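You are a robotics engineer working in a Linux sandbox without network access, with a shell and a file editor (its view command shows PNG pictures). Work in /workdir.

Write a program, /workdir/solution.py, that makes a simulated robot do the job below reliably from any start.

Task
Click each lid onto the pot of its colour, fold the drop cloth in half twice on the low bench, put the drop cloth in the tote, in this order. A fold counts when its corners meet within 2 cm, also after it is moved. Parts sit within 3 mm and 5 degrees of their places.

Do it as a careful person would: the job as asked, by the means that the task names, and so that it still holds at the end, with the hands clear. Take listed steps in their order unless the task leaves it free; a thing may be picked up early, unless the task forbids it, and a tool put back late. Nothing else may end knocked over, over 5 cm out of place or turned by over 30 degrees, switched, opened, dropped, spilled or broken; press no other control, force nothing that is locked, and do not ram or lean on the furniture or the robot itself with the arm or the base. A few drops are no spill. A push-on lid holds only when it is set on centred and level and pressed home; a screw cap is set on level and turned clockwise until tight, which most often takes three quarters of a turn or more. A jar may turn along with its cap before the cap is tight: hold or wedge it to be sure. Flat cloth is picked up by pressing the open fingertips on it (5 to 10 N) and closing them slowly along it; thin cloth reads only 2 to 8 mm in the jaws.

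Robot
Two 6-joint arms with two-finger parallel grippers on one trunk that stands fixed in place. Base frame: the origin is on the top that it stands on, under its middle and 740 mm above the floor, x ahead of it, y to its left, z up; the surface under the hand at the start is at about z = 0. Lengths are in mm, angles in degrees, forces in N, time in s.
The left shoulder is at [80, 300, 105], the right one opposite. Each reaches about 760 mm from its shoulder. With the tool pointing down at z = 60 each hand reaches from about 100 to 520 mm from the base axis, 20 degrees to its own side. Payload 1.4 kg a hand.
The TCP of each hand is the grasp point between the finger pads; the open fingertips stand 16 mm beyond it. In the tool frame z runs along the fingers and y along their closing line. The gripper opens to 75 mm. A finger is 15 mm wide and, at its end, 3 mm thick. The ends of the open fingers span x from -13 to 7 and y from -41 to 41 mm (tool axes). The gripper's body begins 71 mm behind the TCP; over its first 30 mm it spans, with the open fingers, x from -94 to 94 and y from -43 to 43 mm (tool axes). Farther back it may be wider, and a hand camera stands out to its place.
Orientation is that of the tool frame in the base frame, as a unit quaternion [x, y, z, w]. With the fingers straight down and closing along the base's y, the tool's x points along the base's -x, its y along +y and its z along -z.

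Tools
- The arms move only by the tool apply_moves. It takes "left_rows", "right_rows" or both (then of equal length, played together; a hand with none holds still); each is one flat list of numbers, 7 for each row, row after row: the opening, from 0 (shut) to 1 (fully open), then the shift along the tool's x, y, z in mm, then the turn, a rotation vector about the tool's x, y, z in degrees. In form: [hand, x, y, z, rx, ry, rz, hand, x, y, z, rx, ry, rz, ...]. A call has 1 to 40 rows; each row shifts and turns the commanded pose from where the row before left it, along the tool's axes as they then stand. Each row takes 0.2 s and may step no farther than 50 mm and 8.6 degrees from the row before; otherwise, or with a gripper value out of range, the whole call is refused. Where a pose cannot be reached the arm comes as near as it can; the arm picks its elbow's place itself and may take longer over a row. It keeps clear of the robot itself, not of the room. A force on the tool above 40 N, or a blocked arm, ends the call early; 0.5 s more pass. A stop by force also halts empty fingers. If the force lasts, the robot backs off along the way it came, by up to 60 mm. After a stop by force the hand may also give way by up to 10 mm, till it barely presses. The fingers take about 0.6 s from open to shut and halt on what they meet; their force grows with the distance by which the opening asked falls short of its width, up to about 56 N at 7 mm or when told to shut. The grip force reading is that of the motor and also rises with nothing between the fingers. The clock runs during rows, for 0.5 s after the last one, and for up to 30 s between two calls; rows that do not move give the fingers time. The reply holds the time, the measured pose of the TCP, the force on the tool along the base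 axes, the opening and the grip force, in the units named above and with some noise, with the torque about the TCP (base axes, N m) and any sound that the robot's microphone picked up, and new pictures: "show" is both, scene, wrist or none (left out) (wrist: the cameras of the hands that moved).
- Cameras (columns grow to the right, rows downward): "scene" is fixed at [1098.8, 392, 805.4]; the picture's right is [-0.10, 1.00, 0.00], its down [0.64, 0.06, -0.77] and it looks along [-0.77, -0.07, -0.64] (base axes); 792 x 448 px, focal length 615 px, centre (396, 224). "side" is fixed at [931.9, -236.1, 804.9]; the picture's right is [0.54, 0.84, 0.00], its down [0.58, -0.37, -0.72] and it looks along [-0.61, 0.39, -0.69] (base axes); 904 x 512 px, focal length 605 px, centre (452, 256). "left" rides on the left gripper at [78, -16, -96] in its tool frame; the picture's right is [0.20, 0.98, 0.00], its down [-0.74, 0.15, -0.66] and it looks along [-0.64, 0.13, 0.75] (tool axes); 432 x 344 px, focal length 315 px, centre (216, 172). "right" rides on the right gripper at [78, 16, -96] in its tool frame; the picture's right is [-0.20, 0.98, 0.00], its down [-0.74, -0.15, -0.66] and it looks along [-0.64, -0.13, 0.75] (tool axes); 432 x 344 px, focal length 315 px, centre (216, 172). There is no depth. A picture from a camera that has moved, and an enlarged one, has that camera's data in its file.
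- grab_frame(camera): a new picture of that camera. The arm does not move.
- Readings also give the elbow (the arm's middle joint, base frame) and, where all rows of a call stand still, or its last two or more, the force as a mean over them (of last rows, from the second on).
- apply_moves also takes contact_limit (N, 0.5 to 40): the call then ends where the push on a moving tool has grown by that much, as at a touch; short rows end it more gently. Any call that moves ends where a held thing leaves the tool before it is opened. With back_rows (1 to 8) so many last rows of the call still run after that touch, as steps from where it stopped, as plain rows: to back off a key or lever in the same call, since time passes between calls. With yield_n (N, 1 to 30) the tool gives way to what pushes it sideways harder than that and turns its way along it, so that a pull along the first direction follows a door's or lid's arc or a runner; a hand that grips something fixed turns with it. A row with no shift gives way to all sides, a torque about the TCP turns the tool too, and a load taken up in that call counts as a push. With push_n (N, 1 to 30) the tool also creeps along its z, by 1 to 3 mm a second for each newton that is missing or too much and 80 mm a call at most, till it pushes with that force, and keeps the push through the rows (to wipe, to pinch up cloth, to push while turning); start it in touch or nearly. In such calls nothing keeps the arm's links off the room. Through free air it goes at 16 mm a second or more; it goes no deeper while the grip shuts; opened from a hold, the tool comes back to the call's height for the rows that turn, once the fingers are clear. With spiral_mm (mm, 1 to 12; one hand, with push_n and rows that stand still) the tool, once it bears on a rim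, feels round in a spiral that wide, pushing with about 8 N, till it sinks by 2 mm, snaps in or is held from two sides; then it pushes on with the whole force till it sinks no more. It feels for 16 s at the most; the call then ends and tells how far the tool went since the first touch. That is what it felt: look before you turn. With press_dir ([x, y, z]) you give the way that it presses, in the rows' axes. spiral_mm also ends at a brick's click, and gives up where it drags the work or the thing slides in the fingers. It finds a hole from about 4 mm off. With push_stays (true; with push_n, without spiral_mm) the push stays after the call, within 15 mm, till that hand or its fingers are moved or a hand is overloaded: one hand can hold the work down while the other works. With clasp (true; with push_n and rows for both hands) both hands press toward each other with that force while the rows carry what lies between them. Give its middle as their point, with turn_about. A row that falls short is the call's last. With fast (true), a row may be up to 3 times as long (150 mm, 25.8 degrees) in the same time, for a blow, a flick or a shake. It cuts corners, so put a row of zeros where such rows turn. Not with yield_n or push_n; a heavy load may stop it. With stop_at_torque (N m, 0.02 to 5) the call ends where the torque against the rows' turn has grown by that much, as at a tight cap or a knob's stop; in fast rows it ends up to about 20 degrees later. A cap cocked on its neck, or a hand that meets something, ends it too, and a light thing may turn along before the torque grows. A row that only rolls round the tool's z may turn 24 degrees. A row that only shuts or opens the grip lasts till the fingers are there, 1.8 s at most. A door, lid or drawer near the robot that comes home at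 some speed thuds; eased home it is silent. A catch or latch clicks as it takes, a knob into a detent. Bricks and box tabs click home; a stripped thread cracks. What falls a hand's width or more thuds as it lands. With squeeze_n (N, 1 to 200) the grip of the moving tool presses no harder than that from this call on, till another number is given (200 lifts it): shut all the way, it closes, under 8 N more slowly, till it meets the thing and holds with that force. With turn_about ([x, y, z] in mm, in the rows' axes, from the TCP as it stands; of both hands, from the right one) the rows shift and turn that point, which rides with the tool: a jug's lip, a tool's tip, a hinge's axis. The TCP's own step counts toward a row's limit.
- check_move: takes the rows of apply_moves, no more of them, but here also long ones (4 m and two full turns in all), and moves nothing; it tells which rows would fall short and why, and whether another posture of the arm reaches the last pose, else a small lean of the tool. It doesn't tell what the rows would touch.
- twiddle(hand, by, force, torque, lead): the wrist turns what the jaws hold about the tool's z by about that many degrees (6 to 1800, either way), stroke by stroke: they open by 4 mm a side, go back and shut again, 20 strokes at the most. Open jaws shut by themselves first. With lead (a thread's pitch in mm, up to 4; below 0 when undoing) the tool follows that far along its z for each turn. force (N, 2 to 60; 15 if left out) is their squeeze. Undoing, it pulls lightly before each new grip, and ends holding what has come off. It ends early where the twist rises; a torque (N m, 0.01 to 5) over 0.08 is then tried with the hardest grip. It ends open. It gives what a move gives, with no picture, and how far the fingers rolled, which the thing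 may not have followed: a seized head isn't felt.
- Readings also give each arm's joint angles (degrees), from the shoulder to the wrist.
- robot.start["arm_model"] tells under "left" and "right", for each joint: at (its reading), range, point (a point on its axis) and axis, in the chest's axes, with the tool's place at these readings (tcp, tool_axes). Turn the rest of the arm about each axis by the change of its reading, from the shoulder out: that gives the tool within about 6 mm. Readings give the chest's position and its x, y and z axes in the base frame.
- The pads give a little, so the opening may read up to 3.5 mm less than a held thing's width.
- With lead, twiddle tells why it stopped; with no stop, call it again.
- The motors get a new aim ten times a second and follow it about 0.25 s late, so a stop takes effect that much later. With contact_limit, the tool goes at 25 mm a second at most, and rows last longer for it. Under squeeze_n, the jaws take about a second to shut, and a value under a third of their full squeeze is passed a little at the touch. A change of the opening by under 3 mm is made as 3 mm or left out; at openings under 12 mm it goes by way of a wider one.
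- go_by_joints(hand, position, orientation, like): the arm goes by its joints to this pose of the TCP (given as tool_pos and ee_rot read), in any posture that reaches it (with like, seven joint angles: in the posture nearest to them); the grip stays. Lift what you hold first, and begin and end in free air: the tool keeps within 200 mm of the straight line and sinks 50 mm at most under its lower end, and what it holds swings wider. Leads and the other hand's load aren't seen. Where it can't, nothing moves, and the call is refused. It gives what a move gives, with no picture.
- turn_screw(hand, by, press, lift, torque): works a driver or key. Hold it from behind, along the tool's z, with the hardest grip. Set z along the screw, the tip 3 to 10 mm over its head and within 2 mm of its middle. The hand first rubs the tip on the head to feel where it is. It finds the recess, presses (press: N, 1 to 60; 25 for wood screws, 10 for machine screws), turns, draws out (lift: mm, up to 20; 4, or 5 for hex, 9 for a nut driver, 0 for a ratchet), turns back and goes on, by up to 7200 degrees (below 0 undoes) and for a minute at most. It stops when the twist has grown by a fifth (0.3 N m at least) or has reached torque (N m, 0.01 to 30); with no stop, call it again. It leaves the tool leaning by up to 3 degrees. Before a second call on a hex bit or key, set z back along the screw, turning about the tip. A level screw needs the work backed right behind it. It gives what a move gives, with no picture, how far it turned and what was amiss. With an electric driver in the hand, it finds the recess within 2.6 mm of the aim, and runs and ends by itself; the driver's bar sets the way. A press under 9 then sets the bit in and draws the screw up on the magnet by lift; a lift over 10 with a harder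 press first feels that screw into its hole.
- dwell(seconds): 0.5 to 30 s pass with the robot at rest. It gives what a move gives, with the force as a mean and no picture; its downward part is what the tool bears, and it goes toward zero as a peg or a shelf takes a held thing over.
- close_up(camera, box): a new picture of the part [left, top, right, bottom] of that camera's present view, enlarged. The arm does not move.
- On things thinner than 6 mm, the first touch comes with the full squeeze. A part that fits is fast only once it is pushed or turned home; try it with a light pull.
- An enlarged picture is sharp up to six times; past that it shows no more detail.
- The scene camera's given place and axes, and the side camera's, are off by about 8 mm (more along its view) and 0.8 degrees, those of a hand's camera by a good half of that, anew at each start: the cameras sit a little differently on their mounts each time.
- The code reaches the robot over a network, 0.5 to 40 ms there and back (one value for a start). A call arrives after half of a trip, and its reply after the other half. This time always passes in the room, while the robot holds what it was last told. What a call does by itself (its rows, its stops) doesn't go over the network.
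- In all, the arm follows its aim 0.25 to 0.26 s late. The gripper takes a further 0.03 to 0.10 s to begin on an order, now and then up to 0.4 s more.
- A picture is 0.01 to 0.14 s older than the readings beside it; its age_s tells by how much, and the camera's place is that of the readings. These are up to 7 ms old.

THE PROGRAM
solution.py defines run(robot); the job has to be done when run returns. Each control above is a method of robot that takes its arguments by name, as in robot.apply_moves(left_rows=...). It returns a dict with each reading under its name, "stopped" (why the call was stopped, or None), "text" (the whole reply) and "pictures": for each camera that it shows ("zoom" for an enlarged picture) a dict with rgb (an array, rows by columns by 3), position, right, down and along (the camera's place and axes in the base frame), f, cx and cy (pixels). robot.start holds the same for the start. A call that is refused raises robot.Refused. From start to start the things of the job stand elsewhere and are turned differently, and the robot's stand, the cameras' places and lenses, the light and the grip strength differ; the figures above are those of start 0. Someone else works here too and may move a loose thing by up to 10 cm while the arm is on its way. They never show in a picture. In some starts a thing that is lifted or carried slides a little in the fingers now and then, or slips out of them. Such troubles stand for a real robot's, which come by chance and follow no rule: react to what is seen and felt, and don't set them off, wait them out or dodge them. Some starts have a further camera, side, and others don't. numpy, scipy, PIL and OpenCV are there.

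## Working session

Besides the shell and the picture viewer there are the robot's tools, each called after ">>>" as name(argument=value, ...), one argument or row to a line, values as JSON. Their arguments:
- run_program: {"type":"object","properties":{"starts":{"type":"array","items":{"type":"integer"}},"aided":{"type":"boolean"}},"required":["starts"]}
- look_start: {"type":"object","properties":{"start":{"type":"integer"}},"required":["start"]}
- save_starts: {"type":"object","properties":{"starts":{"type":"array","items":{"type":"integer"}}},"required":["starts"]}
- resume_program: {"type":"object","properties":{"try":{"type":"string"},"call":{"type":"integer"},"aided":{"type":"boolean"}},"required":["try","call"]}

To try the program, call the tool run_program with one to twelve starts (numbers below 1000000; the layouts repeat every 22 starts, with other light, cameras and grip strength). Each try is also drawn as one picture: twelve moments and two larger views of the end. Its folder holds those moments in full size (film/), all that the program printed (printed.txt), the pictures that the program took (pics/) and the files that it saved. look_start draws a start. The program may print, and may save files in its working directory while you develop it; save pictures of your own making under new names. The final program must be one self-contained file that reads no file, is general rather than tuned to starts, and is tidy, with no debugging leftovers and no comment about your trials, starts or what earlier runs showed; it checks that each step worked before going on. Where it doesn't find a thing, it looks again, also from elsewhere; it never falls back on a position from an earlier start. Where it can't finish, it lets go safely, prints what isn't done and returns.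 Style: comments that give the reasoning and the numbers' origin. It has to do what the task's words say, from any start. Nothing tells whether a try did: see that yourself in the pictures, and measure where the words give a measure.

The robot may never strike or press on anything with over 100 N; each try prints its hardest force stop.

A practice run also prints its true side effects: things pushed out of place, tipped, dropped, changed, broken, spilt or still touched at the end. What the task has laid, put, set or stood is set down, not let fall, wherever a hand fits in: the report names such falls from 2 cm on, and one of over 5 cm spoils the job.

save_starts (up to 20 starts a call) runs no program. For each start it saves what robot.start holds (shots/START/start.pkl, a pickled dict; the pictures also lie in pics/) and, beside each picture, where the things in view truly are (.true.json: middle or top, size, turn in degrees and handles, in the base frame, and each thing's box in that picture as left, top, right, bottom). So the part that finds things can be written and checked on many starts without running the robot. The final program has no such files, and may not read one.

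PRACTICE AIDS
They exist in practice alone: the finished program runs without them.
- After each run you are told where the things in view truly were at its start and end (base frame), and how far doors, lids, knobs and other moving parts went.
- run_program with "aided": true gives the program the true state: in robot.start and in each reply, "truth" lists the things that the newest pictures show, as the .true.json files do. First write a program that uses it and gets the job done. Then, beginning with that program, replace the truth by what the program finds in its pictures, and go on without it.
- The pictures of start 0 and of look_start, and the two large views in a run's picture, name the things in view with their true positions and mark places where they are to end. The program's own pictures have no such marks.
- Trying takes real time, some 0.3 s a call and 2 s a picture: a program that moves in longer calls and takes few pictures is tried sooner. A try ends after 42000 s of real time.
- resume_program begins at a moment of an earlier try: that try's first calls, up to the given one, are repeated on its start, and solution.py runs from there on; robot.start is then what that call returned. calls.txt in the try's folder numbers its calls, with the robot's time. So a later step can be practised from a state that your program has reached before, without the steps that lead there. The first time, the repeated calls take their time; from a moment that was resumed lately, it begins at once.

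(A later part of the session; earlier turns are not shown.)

>>> run_program(
  starts=[0,1,2,13,19,7,4,6],
  aided=true,
)

```text
start 0: the program ran to its end; ended at 790 s after 477 calls; force stops 0; side effects: drop cloth is still touched; picture: runs/044_start0/film.png
truly, at the start (base frame, mm): pot lid middle [405.0, -89.0, 19.0], turned 90.0 degrees; pot lid middle [483.0, -112.0, 19.0], turned 87.0 degrees; pot lid middle [245.0, -89.0, 19.0], turned 90.0 degrees; pot lid middle [325.0, -89.0, 19.0], turned 90.0 degrees; drop cloth middle [383.0, 276.0, 29.0], its own corners [[292.0, 377.0, 1.0], [366.0, 292.0, 1.0], [316.0, 182.0, 6.0], [492.0, 251.0, 2.0]], 16% lying open; low bench top [200.0, 330.0, 0.0], turned 90.0 degrees; tote top [348.0, 734.0, 4.0], turned 92.0 degrees; paint pot board middle [365.0, -35.0, 9.0], turned 90.0 degrees; paint pot strip middle [365.0, 1.0, 33.0], turned 90.0 degrees
truly, at the end (base frame, mm): pot lid middle [405.0, -89.0, 19.0], turned 90.0 degrees; pot lid middle [483.0, -112.0, 19.0], turned 87.0 degrees; pot lid middle [245.0, -89.0, 19.0], turned 90.0 degrees; pot lid middle [325.0, -89.0, 19.0], turned 90.0 degrees; drop cloth middle [525.0, 132.0, 16.0], its own corners [[479.0, 383.0, 87.0], [375.0, 169.0, 1.0], [563.0, -142.0, 3.0], [452.0, -6.0, 65.0]], 38% lying open; low bench top [200.0, 330.0, 0.0], turned 90.0 degrees; tote top [348.0, 734.0, 4.0], turned 92.0 degrees; paint pot board middle [365.0, -35.0, 9.0], turned 90.0 degrees; paint pot strip middle [365.0, 1.0, 33.0], turned 90.0 degrees; tote middle [348.0, 734.0, 30.0], turned 92.0 degrees
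saved state after own call 39

start 1: the program ran to its end; ended at 859 s after 518 calls; force stops 0; side effects: drop cloth is still touched; picture: runs/044_start1/film.png
truly, at the start (base frame, mm): pot lid middle [505.0, -539.0, 19.0], turned 90.0 degrees; pot lid middle [585.0, -539.0, 19.0], turned 90.0 degrees; pot lid middle [345.0, -539.0, 19.0], turned 90.0 degrees; pot lid middle [425.0, -539.0, 19.0], turned 90.0 degrees; drop cloth middle [443.0, -222.0, 27.0], its own corners [[358.0, -126.0, 1.0], [416.0, -224.0, 1.0], [367.0, -324.0, 6.0], [522.0, -225.0, 1.0]], 15% lying open; low bench top [300.0, -120.0, 0.0], turned 90.0 degrees; tote top [486.0, 257.0, 4.0], turned 76.0 degrees; tote middle [486.0, 257.0, 30.0], turned 76.0 degrees; paint pot board middle [465.0, -485.0, 9.0], turned 90.0 degrees; paint pot strip middle [465.0, -449.0, 33.0], turned 90.0 degrees
truly, at the end (base frame, mm): pot lid middle [505.0, -539.0, 19.0], turned 90.0 degrees; pot lid middle [585.0, -539.0, 19.0], turned 90.0 degrees; pot lid middle [345.0, -539.0, 19.0], turned 90.0 degrees; pot lid middle [425.0, -539.0, 19.0], turned 90.0 degrees; drop cloth middle [598.0, -39.0, 20.0], its own corners [[424.0, 146.0, 12.0], [464.0, -181.0, 1.0], [631.0, -214.0, 13.0], [630.0, 85.0, 131.0]], 46% lying open; low bench top [300.0, -120.0, 0.0], turned 90.0 degrees; tote top [486.0, 257.0, 4.0], turned 76.0 degrees; paint pot strip middle [465.0, -449.0, 33.0], turned 90.0 degrees; tote middle [486.0, 257.0, 30.0], turned 76.0 degrees; paint pot board middle [465.0, -485.0, 9.0], turned 90.0 degrees
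saved state after own call 48

start 2: the program ran to its end; ended at 905 s after 541 calls; force stops 0; side effects: drop cloth is still touched; picture: runs/044_start2/film.png
truly, at the start (base frame, mm): pot lid middle [505.0, -539.0, 19.0], turned 90.0 degrees; pot lid middle [614.0, -525.0, 19.0], turned -45.0 degrees; pot lid middle [347.0, -519.0, 19.0], turned 86.0 degrees; pot lid middle [425.0, -539.0, 19.0], turned 90.0 degrees; drop cloth middle [401.0, -169.0, 26.0], its own corners [[345.0, -44.0, 2.0], [397.0, -141.0, 1.0], [317.0, -244.0, 9.0], [424.0, -229.0, 49.0]], 16% lying open; low bench top [300.0, -120.0, 0.0], turned 90.0 degrees; tote top [467.0, 241.0, 4.0], turned 88.0 degrees; tote middle [467.0, 241.0, 30.0], turned 88.0 degrees; paint pot board middle [465.0, -485.0, 9.0], turned 90.0 degrees; paint pot strip middle [465.0, -449.0, 33.0], turned 90.0 degrees; small spray bottle middle [-240.0, -700.0, 272.0], turned -90.0 degrees
truly, at the end (base frame, mm): pot lid middle [505.0, -539.0, 19.0], turned 90.0 degrees; pot lid middle [614.0, -525.0, 19.0], turned -45.0 degrees; pot lid middle [347.0, -519.0, 19.0], turned 86.0 degrees; pot lid middle [425.0, -539.0, 19.0], turned 90.0 degrees; drop cloth middle [511.0, -136.0, 17.0], its own corners [[427.0, 67.0, 47.0], [422.0, 50.0, 79.0], [473.0, -237.0, 1.0], [573.0, -260.0, 43.0]], 32% lying open; low bench top [300.0, -120.0, 0.0], turned 90.0 degrees; tote top [467.0, 241.0, 4.0], turned 88.0 degrees; paint pot strip middle [465.0, -449.0, 33.0], turned 90.0 degrees; paint pot board middle [465.0, -485.0, 9.0], turned 90.0 degrees; tote middle [467.0, 241.0, 30.0], turned 88.0 degrees
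saved state after own call 49
saved short after own call 218

start 13: the program ran to its end; ended at 859 s after 506 calls; force stops 0; side effects: drop cloth is still touched; picture: runs/044_start13/film.png
truly, at the start (base frame, mm): pot lid middle [435.0, -168.0, 19.0], turned -4.0 degrees; pot lid middle [526.0, -158.0, 19.0], turned -113.0 degrees; pot lid middle [280.0, -159.0, 19.0], turned -70.0 degrees; pot lid middle [361.0, -164.0, 19.0], turned 7.0 degrees; drop cloth middle [388.0, 228.0, 28.0], its own corners [[331.0, 364.0, 1.0], [370.0, 240.0, 1.0], [302.0, 141.0, 24.0], [496.0, 209.0, 1.0]], 16% lying open; low bench top [250.0, 280.0, 0.0], turned 90.0 degrees; tote top [460.0, 671.0, 4.0], turned 97.0 degrees; paint pot board middle [415.0, -85.0, 9.0], turned 90.0 degrees; paint pot strip middle [415.0, -49.0, 33.0], turned 90.0 degrees; tote middle [460.0, 671.0, 30.0], turned 97.0 degrees
truly, at the end (base frame, mm): pot lid middle [437.0, -177.0, 16.0], turned -11.0 degrees; pot lid middle [524.0, -148.0, 19.0], turned -96.0 degrees; pot lid middle [280.0, -159.0, 19.0], turned -70.0 degrees; pot lid middle [361.0, -164.0, 19.0], turned 7.0 degrees; drop cloth middle [466.0, 241.0, 25.0], its own corners [[324.0, 437.0, 1.0], [569.0, 464.0, 1.0], [438.0, 158.0, 46.0], [410.0, 147.0, 1.0]], 32% lying open; low bench top [250.0, 280.0, 0.0], turned 90.0 degrees; tote top [460.0, 671.0, 4.0], turned 97.0 degrees; paint pot strip middle [415.0, -49.0, 33.0], turned 90.0 degrees; paint pot board middle [415.0, -85.0, 9.0], turned 90.0 degrees; tote middle [460.0, 671.0, 30.0], turned 97.0 degrees
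saved state after own call 50

start 19: the program ran to its end; ended at 969 s after 599 calls; force stops 0; side effects: drop cloth is still touched; picture: runs/044_start19/film.png
truly, at the start (base frame, mm): pot lid middle [409.0, -248.0, 19.0], turned 120.0 degrees; pot lid middle [485.0, -239.0, 19.0], turned 90.0 degrees; pot lid middle [245.0, -239.0, 19.0], turned 90.0 degrees; pot lid middle [320.0, -264.0, 19.0], turned -15.0 degrees; drop cloth middle [352.0, 167.0, 27.0], its own corners [[292.0, 277.0, 1.0], [335.0, 172.0, 1.0], [292.0, 75.0, 1.0], [402.0, 119.0, 53.0]], 15% lying open; low bench top [200.0, 180.0, 0.0], turned 90.0 degrees; tote top [400.0, 551.0, 4.0], turned 109.0 degrees; paint pot board middle [365.0, -185.0, 9.0], turned 90.0 degrees; paint pot strip middle [365.0, -149.0, 33.0], turned 90.0 degrees; tote middle [400.0, 551.0, 30.0], turned 109.0 degrees
truly, at the end (base frame, mm): pot lid middle [409.0, -248.0, 19.0], turned 120.0 degrees; pot lid middle [485.0, -239.0, 19.0], turned 90.0 degrees; pot lid middle [245.0, -239.0, 19.0], turned 90.0 degrees; pot lid middle [320.0, -264.0, 19.0], turned -15.0 degrees; drop cloth middle [392.0, 236.0, 10.0], its own corners [[359.0, 75.0, 3.0], [414.0, 375.0, 1.0], [564.0, 292.0, 41.0], [386.0, 23.0, 55.0]], 47% lying open; low bench top [200.0, 180.0, 0.0], turned 90.0 degrees; tote top [394.0, 564.0, 4.0], turned 105.0 degrees; paint pot strip middle [365.0, -149.0, 33.0], turned 90.0 degrees; tote middle [394.0, 564.0, 30.0], turned 105.0 degrees; paint pot board middle [365.0, -185.0, 9.0], turned 90.0 degrees
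saved state after own call 48
saved short after own call 443
saved short after own call 522

start 7: the program ran to its end; ended at 801 s after 495 calls; force stops 0; side effects: drop cloth is still touched; picture: runs/044_start7/film.png
truly, at the start (base frame, mm): pot lid middle [405.0, -139.0, 19.0], turned 90.0 degrees; pot lid middle [519.0, -159.0, 15.0], turned -30.0 degrees; pot lid middle [248.0, -174.0, 17.0], turned -144.0 degrees; pot lid middle [325.0, -139.0, 19.0], turned 90.0 degrees; drop cloth middle [302.0, 259.0, 26.0], its own corners [[233.0, 386.0, 1.0], [267.0, 266.0, 1.0], [195.0, 134.0, 38.0], [399.0, 224.0, 1.0]], 21% lying open; low bench top [200.0, 280.0, 0.0], turned 90.0 degrees; tote top [346.0, 700.0, 4.0], turned 80.0 degrees; paint pot board middle [365.0, -85.0, 9.0], turned 90.0 degrees; paint pot strip middle [365.0, -49.0, 33.0], turned 90.0 degrees; tote middle [346.0, 700.0, 30.0], turned 80.0 degrees
truly, at the end (base frame, mm): pot lid middle [405.0, -139.0, 19.0], turned 90.0 degrees; pot lid middle [519.0, -159.0, 15.0], turned -30.0 degrees; pot lid middle [248.0, -174.0, 17.0], turned -144.0 degrees; pot lid middle [325.0, -139.0, 19.0], turned 90.0 degrees; drop cloth middle [487.0, 272.0, 17.0], its own corners [[283.0, 369.0, 11.0], [459.0, 219.0, 1.0], [508.0, 131.0, 54.0], [573.0, 426.0, 17.0]], 33% lying open; low bench top [200.0, 280.0, 0.0], turned 90.0 degrees; tote top [346.0, 700.0, 4.0], turned 80.0 degrees; tote middle [346.0, 700.0, 30.0], turned 80.0 degrees; paint pot strip middle [365.0, -49.0, 33.0], turned 90.0 degrees; paint pot board middle [365.0, -85.0, 9.0], turned 90.0 degrees
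saved state after own call 48

start 4: the program ran to its end; ended at 1006 s after 625 calls; force stops 0; side effects: drop cloth is still touched; picture: runs/044_start4/film.png
truly, at the start (base frame, mm): pot lid middle [443.0, -173.0, 19.0], turned 68.0 degrees; pot lid middle [553.0, -191.0, 19.0], turned 103.0 degrees; pot lid middle [295.0, -189.0, 19.0], turned 90.0 degrees; pot lid middle [365.0, -215.0, 19.0], turned -74.0 degrees; drop cloth middle [460.0, 177.0, 26.0], its own corners [[374.0, 268.0, 1.0], [449.0, 180.0, 1.0], [391.0, 42.0, 1.0], [525.0, 179.0, 1.0]], 17% lying open; low bench top [250.0, 230.0, 0.0], turned 90.0 degrees; tote top [398.0, 597.0, 4.0], turned 105.0 degrees; paint pot board middle [415.0, -135.0, 9.0], turned 90.0 degrees; paint pot strip middle [415.0, -99.0, 33.0], turned 90.0 degrees; tote middle [398.0, 597.0, 30.0], turned 105.0 degrees
truly, at the end (base frame, mm): pot lid middle [443.0, -173.0, 19.0], turned 68.0 degrees; pot lid middle [553.0, -191.0, 19.0], turned 103.0 degrees; pot lid middle [295.0, -189.0, 19.0], turned 90.0 degrees; pot lid middle [365.0, -215.0, 19.0], turned -74.0 degrees; drop cloth middle [566.0, 50.0, 24.0], its own corners [[501.0, 305.0, 78.0], [519.0, 56.0, 1.0], [511.0, -216.0, 22.0], [560.0, -28.0, 9.0]], 22% lying open; low bench top [250.0, 230.0, 0.0], turned 90.0 degrees; tote top [398.0, 597.0, 4.0], turned 105.0 degrees; paint pot strip middle [415.0, -99.0, 33.0], turned 90.0 degrees; paint pot board middle [415.0, -135.0, 9.0], turned 90.0 degrees; tote middle [398.0, 597.0, 30.0], turned 105.0 degrees
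saved state after own call 50
saved short after own call 391
saved short after own call 514

start 6: the program ran to its end; ended at 759 s after 461 calls; force stops 0; side effects: drop cloth is still touched; picture: runs/044_start6/film.png
truly, at the start (base frame, mm): pot lid middle [505.0, -539.0, 19.0], turned 90.0 degrees; pot lid middle [585.0, -539.0, 19.0], turned 90.0 degrees; pot lid middle [345.0, -539.0, 19.0], turned 90.0 degrees; pot lid middle [425.0, -539.0, 19.0], turned 90.0 degrees; drop cloth middle [420.0, -156.0, 30.0], its own corners [[355.0, -50.0, 1.0], [401.0, -169.0, 1.0], [360.0, -283.0, 15.0], [526.0, -175.0, 61.0]], 15% lying open; low bench top [300.0, -120.0, 0.0], turned 90.0 degrees; tote top [498.0, 195.0, 4.0], turned 97.0 degrees; tote middle [498.0, 195.0, 30.0], turned 97.0 degrees; paint pot board middle [465.0, -485.0, 9.0], turned 90.0 degrees; paint pot strip middle [465.0, -449.0, 33.0], turned 90.0 degrees
truly, at the end (base frame, mm): pot lid middle [505.0, -539.0, 19.0], turned 90.0 degrees; pot lid middle [585.0, -539.0, 19.0], turned 90.0 degrees; pot lid middle [345.0, -539.0, 19.0], turned 90.0 degrees; pot lid middle [425.0, -539.0, 19.0], turned 90.0 degrees; drop cloth middle [551.0, 32.0, 29.0], its own corners [[284.0, 49.0, 1.0], [502.0, 191.0, 6.0], [615.0, 106.0, 107.0], [560.0, -165.0, 4.0]], 55% lying open; low bench top [300.0, -120.0, 0.0], turned 90.0 degrees; tote top [498.0, 195.0, 4.0], turned 97.0 degrees; tote middle [498.0, 195.0, 30.0], turned 97.0 degrees; paint pot strip middle [465.0, -449.0, 33.0], turned 90.0 degrees; paint pot board middle [465.0, -485.0, 9.0], turned 90.0 degrees
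saved state after own call 47
saved short after own call 289
```

```bash
cd /workdir && cat > dev/ov.sh <<'EOF'
for d in runs/$1_*; do echo "== ${d##*/}: $(grep -E '##|TROUBLE' $d/notes.txt | grep -v -E '## (flaps|trouble|hang|half)' | sed -E 's/^([0-9]+): ## /\1 /; s/ t=[0-9]+ \[\[.*\]\] sides \[[^]]*\]//; s/\(.([lr]).,\s*([0-9]), ([0-9]+), [0-9.]+, .([FNr]).\)/\1\2\4/g; s/[][,]//g; s/: TROUBLE/ !!/' | cut -c1-70 | tr '\n' '|')"; done
EOF
sh dev/ov.sh 044
```

```text
== 044_start0: 68 end l0N|96 tail 253 l0N r2r|107 span 352 l0N r3r|151 span 481 l1N r3r|175 !! no corner of the cloth lies flat|215 end l3r|253 tail 230 l3r r1r|270 span 448 l3r r1r|294 !! the cloth was not carried through: out of reach|306 !! the cloth was not carried through: out of reach|328 tail 450 l0N r2N|340 span 567 l0N r2N|380 span 443 l1N r2N|409 span 293 l3F r2N|454 span 569 l0F r2N|475 !! no corner of the cloth lies flat|
== 044_start1: 83 end r2r|102 tail 391 l0r r2r|110 span 418 l0r r2r|131 !! no corner of the cloth lies flat|169 end r1r|190 tail 450 l3N r1r|203 span 571 l3N r1r|232 span 291 l3N r2F|253 !! no corner of the cloth lies flat|276 tail 439 l3N r1r|286 span 506 l3N r1r|307 !! no corner of the cloth lies flat|329 tail 450 l3N r1r|341 span 545 l3N r1r|370 span 295 l3N r2F|391 !! no corner of the cloth lies flat|431 end r1r|451 tail 383 l3N r1r|466 span 551 l3N r1r|495 span 300 l3N r2F|516 !! no corner of the cloth lies flat|
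== 044_start13: 83 end l0r|113 tail 358 l0r r2r|126 span 487 l0r r2r|155 span 303 l3F r2r|176 !! no corner of the cloth lies flat|211 end l2r|245 tail 230 l2r r1r|254 span 284 l2r r1r|281 span 215 l0F r1r|318 span 203 l0N r1r|339 !! no corner of the cloth lies flat|370 end l1N|389 tail 337 l1N r3r|401 span 452 l1N r2r|440 span 491 l0N r2r|483 span 522 l1N r2r|504 !! no corner of the cloth lies flat|
== 044_start19: 69 end l0N|88 tail 343 l0N r2r|102 span 497 l0N r2r|132 span 299 l3F r2r|153 !! no corner of the cloth lies flat|181 end l0N|200 tail 385 l0N r2r|214 span 499 l0N r2r|246 span 331 l1F r2r|267 !! no corner of the cloth lies flat|303 end l2r|323 tail 239 l2r r0r|341 span 463 l2r r0r|371 span 286 l1F r0r|411 span 546 l2F r0r|443 span 319 l2F r3F|454 !! the cloth was not carried through: out of reach|480 tail 450 l1r r3F|492 span 563 l1r r3F|522 span 319 l2F r3F|576 span 322 l2N r3N|597 !! no corner of the cloth lies flat|
== 044_start2: 80 end r0r|98 tail 238 l2r r0r|116 span 480 l2r r0r|146 span 330 l2r r3F|185 span 585 l2r r0F|218 span 326 l1F r0F|272 span 325 l1N r0N|293 !! no corner of the cloth lies flat|315 tail 450 l1N r3r|327 span 584 l1N r3r|358 span 332 l1N r0F|379 !! no corner of the cloth lies flat|403 tail 450 l1N r3r|415 span 552 l1N r3r|441 !! the cloth was not carried through: stopped in row 4 (left hand)|484 end r3r|503 tail 297 l0N r3r|515 span 405 l0N r3r|539 !! no corner of the cloth lies flat|
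== 044_start4: 74 end l2N|92 tail 408 l2N r0r|104 span 506 l2N r0r|144 span 417 l3N r0r|165 !! no corner of the cloth lies flat|204 end l0r|223 tail 240 l0r r2N|239 span 436 l0r r2N|260 !! no corner of the cloth lies flat|279 tail 393 l0r r2N|292 span 524 l0r r2N|321 span 298 l3F r2N|361 span 591 l0F r2N|391 span 300 l0F r1F|444 span 301 l0N r1F|485 span 576 l0N r2F|514 span 304 l3F r2F|567 span 308 l3F r2N|602 span 587 l0F r2N|623 !! no corner of the cloth lies flat|
== 044_start6: 79 end r2r|98 tail 438 l0N r2r|111 span 556 l0N r2r|141 span 296 l0N r1F|166 !! the cloth was not carried through: out of reach|189 tail 429 l0r r2F|203 span 573 l0r r2F|224 !! no corner of the cloth lies flat|246 tail 417 l0r r2F|259 span 556 l0r r2F|289 span 328 l3F r2F|336 !! the cloth was not carried through: stopped in row 14 (left hand|376 end r0r|395 tail 442 l2N r0r|408 span 567 l2N r0r|438 span 296 l2N r3F|459 !! no corner of the cloth lies flat|
== 044_start7: 77 end l0r|104 tail 268 l0r r2r|116 span 385 l0r r2r|137 !! no corner of the cloth lies flat|175 end l2r|192 tail 338 l2r r0N|207 span 510 l2r r0N|228 !! no corner of the cloth lies flat|249 tail 450 l2r r0N|261 span 560 l2r r0N|291 span 320 l1F r0N|312 !! no corner of the cloth lies flat|331 tail 411 l2N r0N|345 span 591 l2N r0N|369 !! no corner of the cloth lies flat|408 end l0r|429 tail 388 l0r r2N|442 span 508 l0r r2N|472 span 295 l3F r2N|493 !! no corner of the cloth lies flat|
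```

```bash
cd /workdir && cat dev/ks.py; sed -n '/^218: ##/,/^272: ##/p' runs/044_start2/notes.txt | cut -c1-260
```

```text
"""ks.py RUN regex cols [width]: kept shots whose 'name tag H|F' matches; fixed ones cropped round the cloth"""
from kept import *
import re
cols=int(sys.argv[3]);W=int(sys.argv[4]) if len(sys.argv)>4 else 1700//cols
ims=[]
for s in shots(sys.argv[1]):
    t='%s %s %s'%(s.name,s.tag,'H' if s.hand else 'F')
    if not re.search(sys.argv[2],t): continue
    im=s.rgb
    if not s.hand and s.corners is not None:
        P=np.vstack([s.corners,[s.middle]]);u=s.pixel(P);c=(u.min(0)+u.max(0))/2;h=max(np.ptp(u[:,0])/2,np.ptp(u[:,1])/2/.8)+90/s.mm_per_pixel(P.mean(0));k=W/2/h
        im=cv2.warpAffine(im,np.array([[k,0,W/2-k*c[0]],[0,k,W*.4-k*c[1]]]),(W,int(W*.8)),flags=cv2.INTER_CUBIC)
    else: im=cv2.resize(im,(W,int(W*im.shape[0]/im.shape[1])),interpolation=cv2.INTER_AREA)[:int(W*.8)].copy()
    ims.append(label(im,t[4:-2]))
print(len(ims));sheet(ims,cols,'/workdir/view/a.png')
218: ## span 326 t=394 [[368, -289, 516], [369, -1, 540], [499, -50, 88], [411, -377, 116]] sides [289 472 339 411] [('l', 1, 10, 2.0, 'F'), ('r', 0, 23, 2.0, 'F')]
218: frame [250.  -68.7   0. ] 30.00 cost 11.94
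218: carry {'left': array([ 212.5, -103.7,  487. ]), 'right': array([ 365.9, -369.4,  487. ])} gap 168.38 clear [72, 144]
221: ## hang t=398 [[350, -364, 472], [212, -93, 474], [256, -165, 1], [440, -362, 61]] sides [304 480 276 420] [('l', 1, 11, 2.0, 'F'), ('r', 0, 21, 2.0, 'F')]
221: carry {'left': array([507.6,  66.7, 206.4]), 'right': array([ 661. , -199. ,  206.4])} gap 140.33 clear [74, 147]
224: edge left [250.  -68.7   0. ] []
224: edge right [ 415.  -354.4    0. ] [Corner([ 404.  -342.1] in 84 angle 94 straight 0.61 hems [-2.3 -1.1]), Corner([ 495.9 -322.9] in 69 angle 92 straight 0.14 hems [-1.2 -1.4]), Corner([ 397.4 -337.3] in 74 angle 109 straight 0.57 hems [-2.5  2.4]), Corner
224: edge left [250.  -68.7   0. ] [Corner([ 250.4 -154.1] in -0 angle 107 straight 1.00 hems [ 7.3 -0.3])]
224: edge right [ 415.  -354.4    0. ] [Corner([ 410.4 -339.8] in 93 angle 93 straight 0.79 hems [-2.3  7.3])]
226: ## half t=402 [[649, -216, 210], [499, 66, 216], [250, -152, 1], [508, -315, 1]] sides [319 394 305 270] [('l', 1, 12, 2.0, 'F'), ('r', 0, 19, 2.0, 'F')]
226: carry {'left': array([321.1, -23.1, 107.9]), 'right': array([ 474.5, -288.7,  107.9])} gap 98.24 clear [138, 145]
227: carry {'left': array([287. , -42.8,  45. ]), 'right': array([ 440.3, -308.4,   45. ])} gap 98.26 clear [87, 85]
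229: lower left [242.2 -55.2   0. ] []
230: lower right [ 407.2 -341.     0. ] []
230: carry {'left': array([267.1, -54.3,  45. ]), 'right': array([ 420.4, -319.9,   45. ])} gap 101.11 clear [81, 79]
232: lower left [242.2 -55.2   0. ] []
233: lower right [ 407.2 -341.     0. ] [Corner([ 413.4 -330.4] in 89 angle 114 straight 0.93 hems [-1.3  9.8])]
233: carry {'left': array([248. , -65.3,  45. ]), 'right': array([ 401.4, -330.9,   45. ])} gap 102.68 clear [67, 76]
235: lower left [242.2 -55.2   0. ] []
236: lower right [ 407.2 -341.     0. ] [Corner([ 414.1 -329.8] in 90 angle 116 straight 0.82 hems [-3.   9.1])]
236: carry {'left': array([229. , -76.3,  45. ]), 'right': array([ 382.3, -341.9,   45. ])} gap 100.92 clear [55, 75]
238: lower left [242.2 -55.2   0. ] []
239: lower right [ 407.2 -341.     0. ] [Corner([ 414.4 -329.7] in 92 angle 117 straight 0.79 hems [-3.8  0.8])]
239: carry {'left': array([340. , -44.6, 529. ]), 'right': array([ 480.9, -288.5,  529. ])} gap 99.12 clear [57, 75]
240: shake left [109, 109]
240: shake right [109, 109]
241: carry {'left': array([ 212.5, -103.7,  487. ]), 'right': array([ 365.9, -369.4,  487. ])} gap 168.39 clear [72, 147]
244: ## hang t=430 [[344, -362, 479], [208, -94, 481], [237, -169, 6], [424, -376, 66]] sides [300 481 285 420] [('l', 1, 10, 2.0, 'F'), ('r', 0, 20, 2.0, 'F')]
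244: carry {'left': array([507.6,  66.7, 206.4]), 'right': array([ 661. , -199. ,  206.4])} gap 140.33 clear [71, 146]
247: edge left [250.  -68.7   0. ] []
247: edge right [ 415.  -354.4    0. ] []
247: edge left [250.  -68.7   0. ] [Corner([ 269.5 -118.8] in -16 angle 106 straight 0.00 hems [-2. -2.]), Corner([ 231.4 -115.9] in -24 angle 62 straight 0.82 hems [-0.4  4.7])]
247: edge right [ 415.  -354.4    0. ] []
249: ## half t=434 [[646, -216, 196], [500, 66, 215], [250, -141, 1], [488, -294, 1]] sides [318 388 282 262] [('l', 1, 11, 2.0, 'F'), ('r', 0, 18, 2.0, 'F')]
249: carry {'left': array([328.9, -36.5, 107.9]), 'right': array([ 482.3, -302.2,  107.9])} gap 99.95 clear [137, 138]
250: carry {'left': array([294.8, -56.2,  45. ]), 'right': array([ 448.2, -321.9,   45. ])} gap 102.61 clear [87, 79]
252: lower left [250.  -68.7   0. ] []
253: lower right [ 415.  -354.4    0. ] []
253: carry {'left': array([274.9, -67.7,  45. ]), 'right': array([ 428.2, -333.4,   45. ])} gap 100.78 clear [85, 77]
255: lower left [250.  -68.7   0. ] []
256: lower right [ 415.  -354.4    0. ] []
256: carry {'left': array([255.8, -78.7,  45. ]), 'right': array([ 409.2, -344.4,   45. ])} gap 101.89 clear [79, 75]
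258: lower left [250.  -68.7   0. ] [Corner([297.4 -71.8] in -27 angle 105 straight 0.64 hems [-0.8  0. ])]
259: lower right [ 415.  -354.4    0. ] [Corner([ 381.9 -335.1] in 48 angle 101 straight 0.25 hems [-2.4 -0.9])]
259: carry {'left': array([236.8, -89.7,  45. ]), 'right': array([ 390.1, -355.4,   45. ])} gap 101.10 clear [67, 73]
261: lower left [250.  -68.7   0. ] [Corner([ 266.2 -124.4] in -26 angle 146 straight 0.50 hems [-0.7 -0.8])]
262: lower right [ 415.  -354.4    0. ] []
262: carry {'left': array([380.,   0., 540.]), 'right': array([ 380., -250.,  540.])} gap 87.38 clear [69, 75]
263: shake left [109, 109]
263: shake right [109, 109]
264: carry {'right': array([ 380.6, -271.9,  542. ])} gap 201.89 clear [141]
265: carry {'right': array([ 383.8, -296.1,  534.4])} gap 216.51 clear [143]
266: carry {'right': array([ 380.3, -321.5,  539.2])} gap 232.87 clear [140]
267: carry {'right': array([ 380.1, -337.8,  541.8])} gap 243.38 clear [140]
268: carry {'right': array([ 383.3, -280. ,  534. ])} gap 213.84 clear [140]
269: shake left [109, 109]
269: shake right [109, 110]
272: ## span 325 t=472 [[372, -283, 521], [377, 1, 537], [470, -43, 75], [465, -315, 120]] sides [284 473 275 412] [('l', 1, 6, 2.0, 'N'), ('r', 0, 19, 2.0, 'N')]
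```

```bash
cd /workdir && python3 dev/ks.py 044_start2 '(span 326|span 325|hang|half) F' 4 420 && grep -n '##' runs/044_start2/notes.txt | cut -c1-200 | head -24
```

```text
28
7:80: ## end t=151 [[355, -33, 2], [396, -144, 1], [317, -244, 9], [420, -233, 47]] sides [118 127 110 215] [('r', 0, 22, 3.7, 'r')]
17:98: ## tail 238 t=187 [[335, -182, 188], [322, -92, 4], [296, 10, 8], [331, -59, 3]] sides [205 105  77 222] [('l', 2, 24, 1.7, 'r'), ('r', 0, 19, 3.4, 'r')]
36:116: ## span 480 t=220 [[373, -444, 510], [303, -328, 343], [395, -23, 545], [304, -258, 340]] sides [215 377 324 261] [('l', 2, 21, 2.0, 'r'), ('r', 0, 24, 3.4, 'r')]
39:119: ## hang t=226 [[333, -407, 337], [312, -349, 129], [223, 1, 295], [310, -263, 102]] sides [216 397 338 276] [('l', 2, 24, 2.0, 'r'), ('r', 0, 21, 3.4, 'r')]
42:123: ## flaps t=231 [[594, -321, 46], [429, -299, 1], [431, 68, 102], [392, -224, 1]] sides [172 380 311 228] [('l', 2, 25, 2.0, 'r'), ('r', 0, 21, 3.4, 'r')]
60:146: ## span 330 t=273 [[445, -209, 81], [508, 62, 184], [395, -4, 558], [369, -286, 516]] sides [296 396 286 448] [('l', 2, 21, 2.0, 'r'), ('r', 3, 23, 2.0, 'F')]
63:149: ## hang t=278 [[307, -285, 84], [196, 33, 158], [228, -56, 545], [296, -339, 526]] sides [344 398 291 445] [('l', 2, 22, 2.0, 'r'), ('r', 3, 23, 2.0, 'F')]
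66:153: ## flaps t=284 [[374, -231, 1], [437, 90, 1], [599, 69, 112], [612, -229, 48]] sides [327 197 305 242] [('l', 2, 29, 2.0, 'r'), ('r', 3, 21, 2.0, 'F')]
93:185: ## span 585 t=338 [[374, -516, 512], [356, -325, 301], [398, 13, 537], [495, -167, 382]] sides [285 414 256 391] [('l', 2, 15, 1.7, 'r'), ('r', 0, 24, 2.0, 'F')]
96:188: ## hang t=343 [[251, -216, 266], [333, 56, 115], [373, 287, 415], [420, 121, 209]] sides [321 380 268 381] [('l', 2, 31, 1.7, 'r'), ('r', 0, 20, 2.0, 'F')]
99:192: ## flaps t=348 [[474, -249, 82], [420, 16, 1], [625, 249, 76], [565, 137, 62]] sides [282 319 127 397] [('l', 2, 27, 1.7, 'r'), ('r', 0, 19, 2.0, 'F')]
117:218: ## span 326 t=394 [[368, -289, 516], [369, -1, 540], [499, -50, 88], [411, -377, 116]] sides [289 472 339 411] [('l', 1, 10, 2.0, 'F'), ('r', 0, 23, 2.0, 'F')]
120:221: ## hang t=398 [[350, -364, 472], [212, -93, 474], [256, -165, 1], [440, -362, 61]] sides [304 480 276 420] [('l', 1, 11, 2.0, 'F'), ('r', 0, 21, 2.0, 'F')]
126:226: ## half t=402 [[649, -216, 210], [499, 66, 216], [250, -152, 1], [508, -315, 1]] sides [319 394 305 270] [('l', 1, 12, 2.0, 'F'), ('r', 0, 19, 2.0, 'F')]
144:244: ## hang t=430 [[344, -362, 479], [208, -94, 481], [237, -169, 6], [424, -376, 66]] sides [300 481 285 420] [('l', 1, 10, 2.0, 'F'), ('r', 0, 20, 2.0, 'F')]
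150:249: ## half t=434 [[646, -216, 196], [500, 66, 215], [250, -141, 1], [488, -294, 1]] sides [318 388 282 262] [('l', 1, 11, 2.0, 'F'), ('r', 0, 18, 2.0, 'F')]
174:272: ## span 325 t=472 [[372, -283, 521], [377, 1, 537], [470, -43, 75], [465, -315, 120]] sides [284 473 275 412] [('l', 1, 6, 2.0, 'N'), ('r', 0, 19, 2.0, 'N')]
177:275: ## hang t=477 [[325, -329, 285], [191, -61, 240], [355, -69, 3], [388, -388, 6]] sides [302 288 320 292] [('l', 1, 11, 2.0, 'N'), ('r', 0, 15, 2.0, 'N')]
180:279: ## flaps t=481 [[552, -204, 53], [390, 39, 65], [355, -69, 1], [388, -388, 1]] sides [292 130 320 251] [('l', 1, 13, 2.0, 'N'), ('r', 0, 15, 2.0, 'N')]
187:295: ## trouble t=498 [[594, -230, 6], [391, 39, 65], [355, -68, 1], [388, -388, 1]] sides [342 129 321 259] [('l', 1, 13, 2.0, 'N')]
197:315: ## tail 450 t=534 [[510, 118, 17], [453, 102, 356], [405, 29, 5], [184, -157, 5]] sides [344 361 288 426] [('l', 1, 8, 2.0, 'N'), ('r', 3, 7, 2.0, 'r')]
210:327: ## span 584 t=557 [[302, -109, 272], [372, 66, 546], [294, -319, 262], [384, -460, 515]] sides [332 484 303 434] [('l', 1, 7, 2.0, 'N'), ('r', 3, 10, 1.7, 'r')]
213:330: ## hang t=562 [[233, -218, 56], [206, 26, 306], [214, -417, 90], [207, -525, 380]] sides [350 492 309 447] [('l', 1, 9, 2.0, 'N'), ('r', 3, 9, 1.7, 'r')]
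216:334: ## flaps t=566 [[271, -212, 4], [428, 20, 126], [280, -388, 1], [504, -532, 105]] sides [305 451 285 408] [('l', 1, 11, 2.0, 'N'), ('r', 3, 7, 1.7, 'r')]
```

View /workdir/view/a.png

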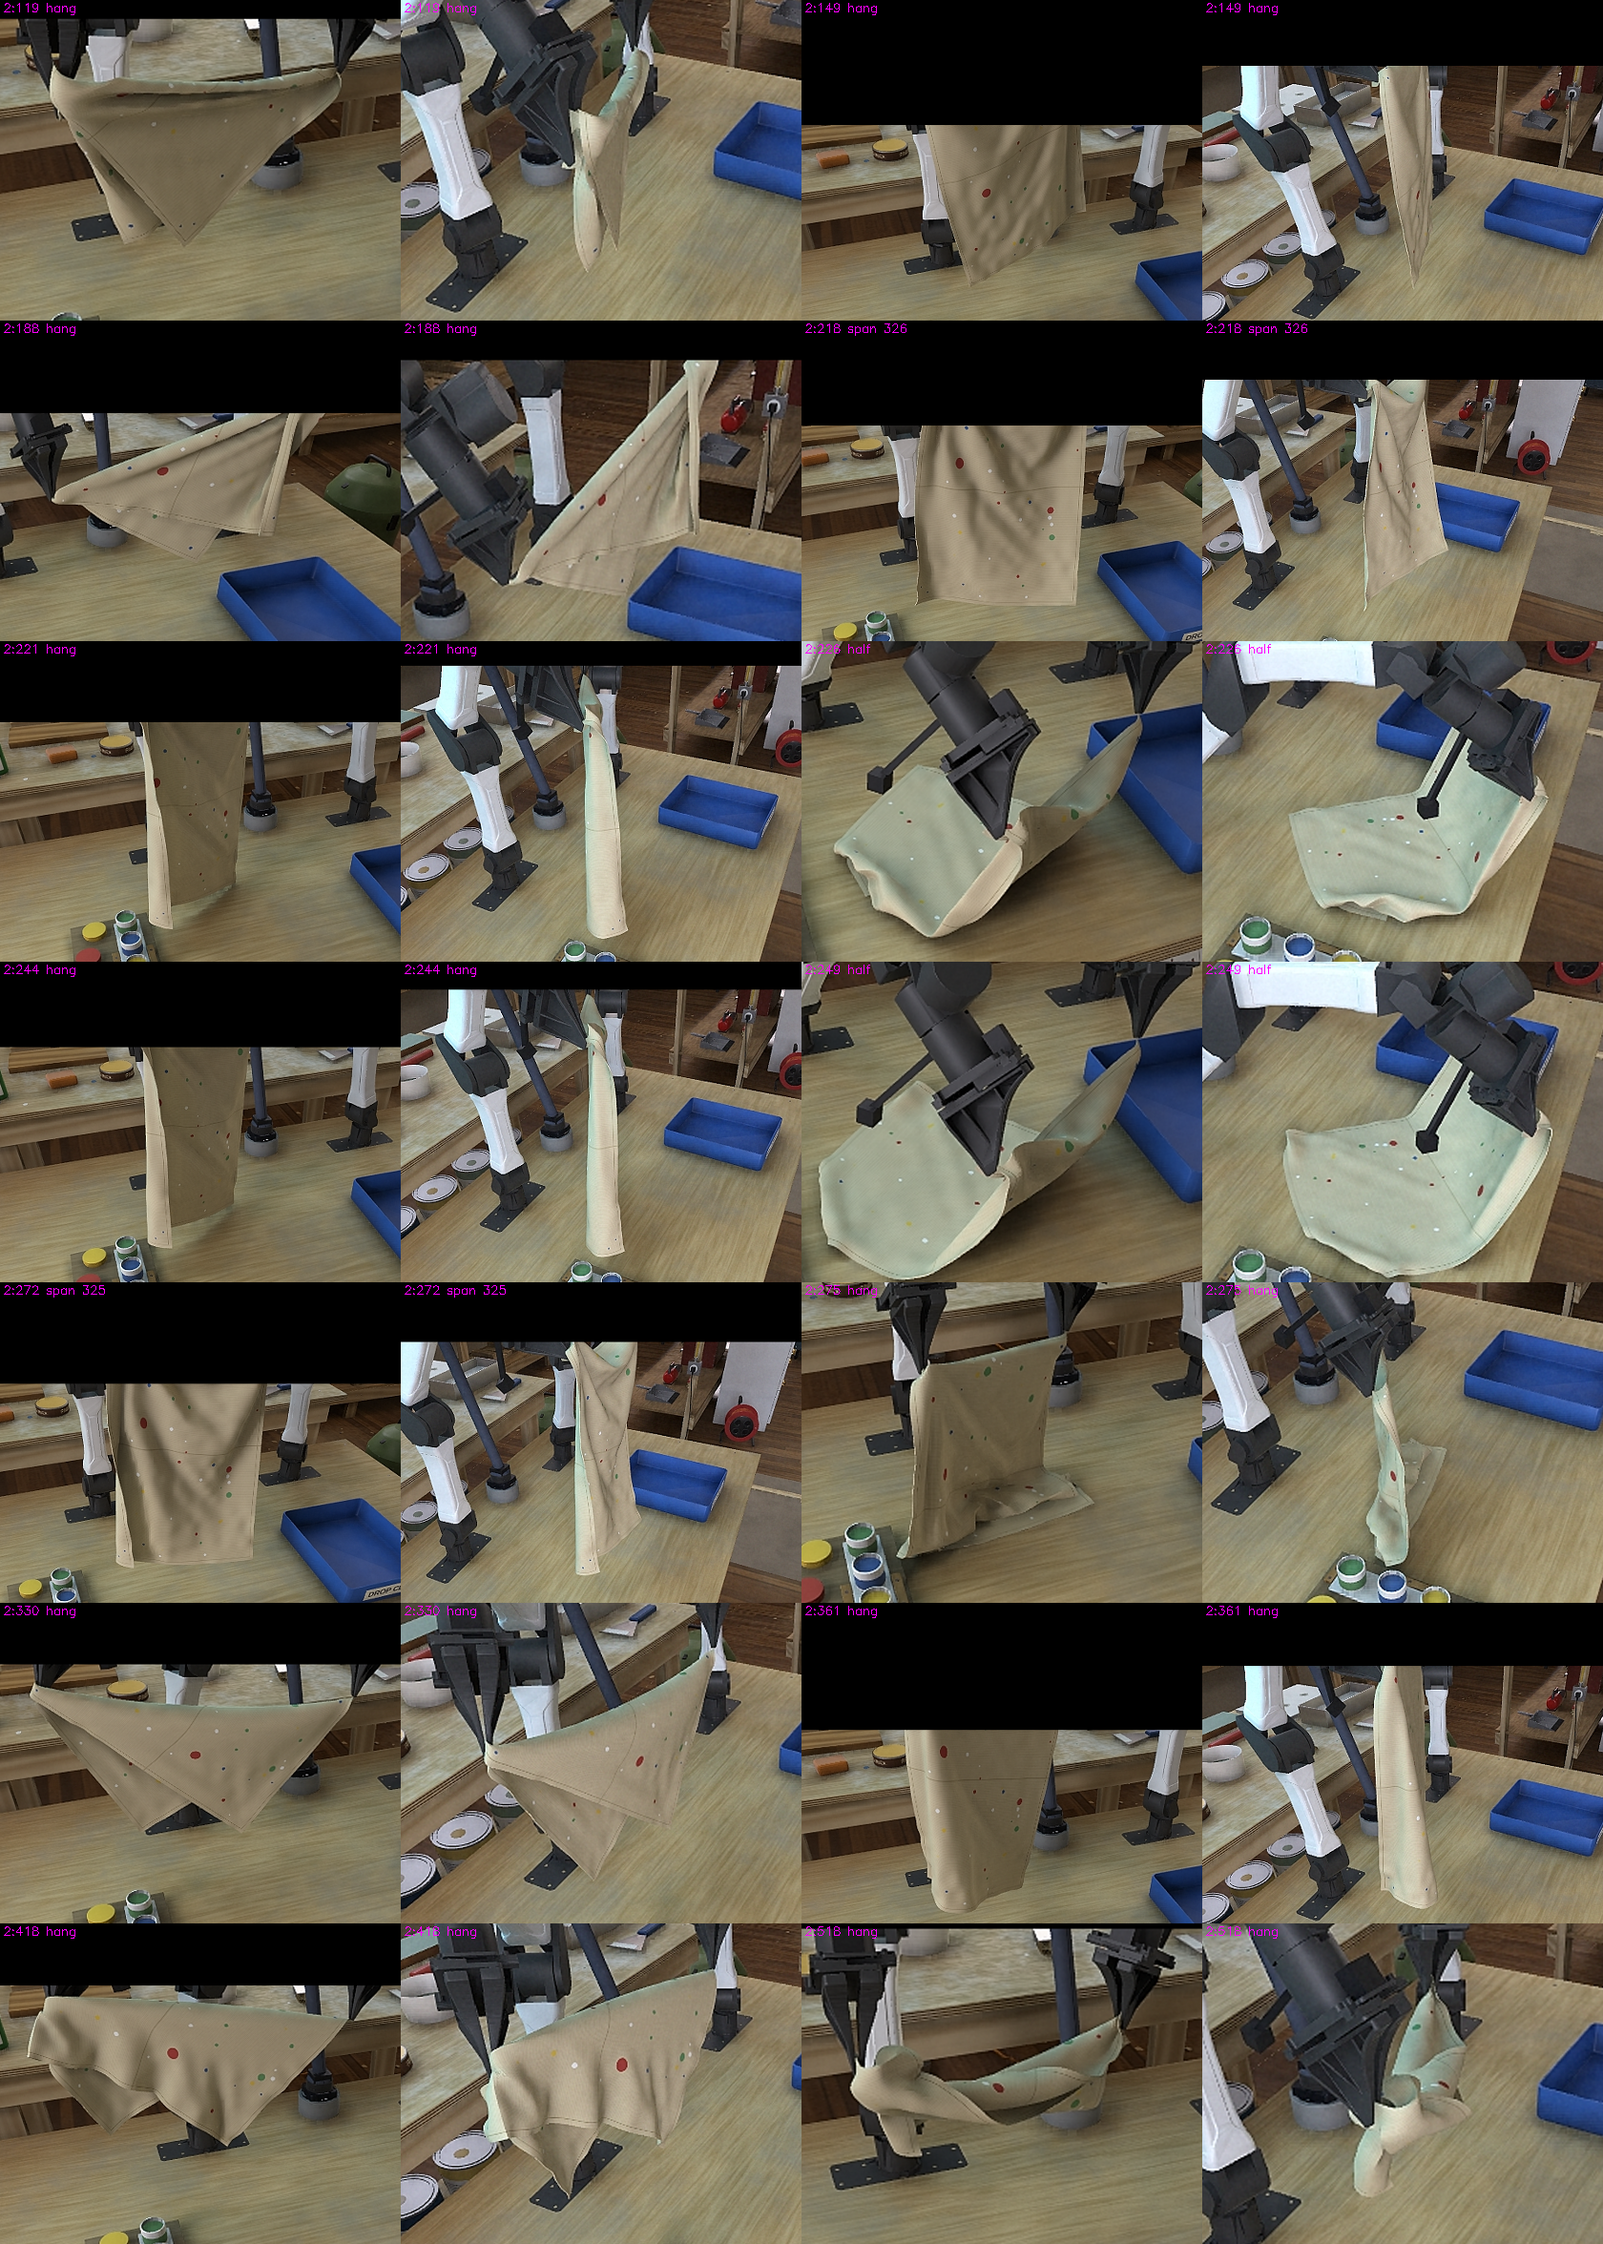

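```bash
cd /workdir && sed -n '/^153: ##/,/^185: ##/p' runs/044_start2/notes.txt | cut -c1-220 | grep -v carry; python3 dev/ks.py 044_start2 ':(15[4-9]|16[0-9]|23[036]|229|232) .*H' 4 420
```

```text
153: ## flaps t=284 [[374, -231, 1], [437, 90, 1], [599, 69, 112], [612, -229, 48]] sides [327 197 305 242] [('l', 2, 29, 2.0, 'r'), ('r', 3, 21, 2.0, 'F')]
158: corners right [ 419.4 -305.2    0. ] [Corner([ 374.8 -234.4] in 43 angle 92 straight 1.00 hems [8.5 6.6]), Corner([ 453. -242.] in 101 angle 116 straight 0.07 hems [ 0.  -0.3])]
161: close [Corner([ 374.3 -232.2] in 44 angle 92 straight 1.00 hems [12.1 10.3])]
161: pinch right Corner([ 374.3 -232.2] in 44 angle 92 straight 1.00 hems [12.1 10.3]) yaw 43.18 lean 10.00
164: pressed [-3.2 -1.6 -0.8] [-1.4, -0.1, 8.6] level 0.48
166: shut [-0.7 -2.2 -0.7] 2.00 51.80
166: landed [-7.4 84.1  1. ] True
167: shake left [109, 109]
167: shake right [109, 110]
182: shake left [109, 109]
182: shake right [109, 109]
185: ## span 585 t=338 [[374, -516, 512], [356, -325, 301], [398, 13, 537], [495, -167, 382]] sides [285 414 256 391] [('l', 2, 15, 1.7, 'r'), ('r', 0, 24, 2.0, 'F')]
7
```

View /workdir/view/a.png

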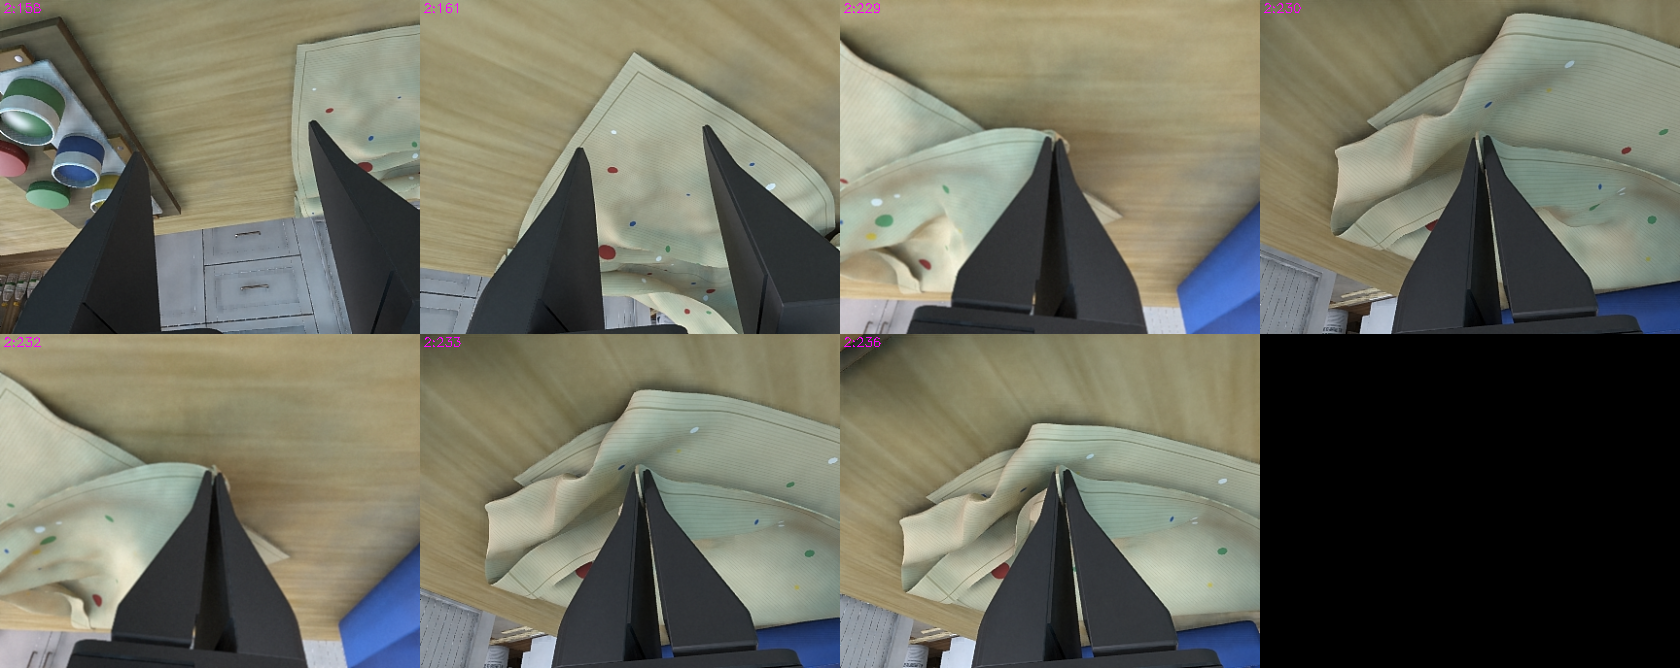

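```bash
cd /workdir && cat dev/kept.py dev/zc.py; cat > dev/zh.py <<'EOF'
"""zh.py RUN regex cols [half]: zoom of fixed shots on the highest / held corners"""
from kept import *
import re
cols=int(sys.argv[3]);half=float(sys.argv[4]) if len(sys.argv)>4 else 90;W=1680//cols
ims=[]
for s in shots(sys.argv[1]):
    t='%s %s'%(s.name,s.tag)
    if s.hand or s.corners is None or not re.search(sys.argv[2],t): continue
    C=np.array(s.corners,float)
    for k in sorted(np.argsort(-C[:,2])[:2],key=lambda k:C[k,1]):
        c=s.pixel(C[k]-[0,0,25])
        if not (0<c[0]<s.rgb.shape[1] and 5<c[1]<s.rgb.shape[0]): continue
        z=W/2/(half/s.mm_per_pixel(C[k]))
        im=cv2.warpAffine(s.rgb,np.array([[z,0,W/2-z*c[0]],[0,z,W/2-z*c[1]]]),(W,W),flags=cv2.INTER_CUBIC)
        ims.append(label(im,t[4:]+' c%d'%k))
print(len(ims));sheet(ims,cols,'/workdir/view/a.png')
EOF
python3 dev/zh.py 044_start2 ':(188|221|226|244|249|275) ' 5
```

```text
import sys,glob,pickle,numpy as np,cv2
sys.path.insert(0,'/workdir/dev')
import lib
from cam import sheet
np.set_printoptions(precision=1,suppress=True,linewidth=170)
def shots(pat):
    out=[]
    for f in sorted(glob.glob('/workdir/runs/'+pat+'*/kept.pkl')):
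        h=open(f,'rb')
        while True:
            try: d=pickle.load(h)
            except EOFError: break
            s=lib.Shot.__new__(lib.Shot);s.__dict__.update(d);s.size=np.array(s.rgb.shape[1::-1])
            s.hidden=np.unpackbits(d['hidden'])[:s.size.prod()].reshape(s.rgb.shape[:2]);s.name=f.split('/')[-2].replace('_start','/')+':%d'%s.call
            out.append(s)
    return out
def label(im,t): cv2.putText(im,t,(3,12),0,.42,(255,0,255),1);return im
"""zc.py RUN regex cols [half_mm]: fixed shots that match, cropped round each low corner"""
from kept import *
import re
cols=int(sys.argv[3]);W=1900//cols;half=float(sys.argv[4]) if len(sys.argv)>4 else 70
ims=[]
for s in shots(sys.argv[1]):
    t='%s %s %s'%(s.name,s.tag,'H' if s.hand else 'F')
    if s.hand or s.corners is None or not re.search(sys.argv[2],t): continue
    for k in np.argsort(s.corners[:,2])[:2]:
        P=s.corners[k];c=s.pixel(P+[0,0,20]);h=half/s.mm_per_pixel(P);kk=W/2/h
        if not s.shows(P): continue
        im=cv2.warpAffine(s.rgb,np.array([[kk,0,W/2-kk*c[0]],[0,kk,W*.5-kk*c[1]]]),(W,W),flags=cv2.INTER_CUBIC)
        u=(s.pixel(P)-c)*kk+W/2;cv2.circle(im,tuple(map(int,u)),3,(255,0,0),1)
        ims.append(label(im,t[4:-2]+' c%d'%k))
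print(len(ims));sheet(ims,cols,'/workdir/view/a.png')
20
```

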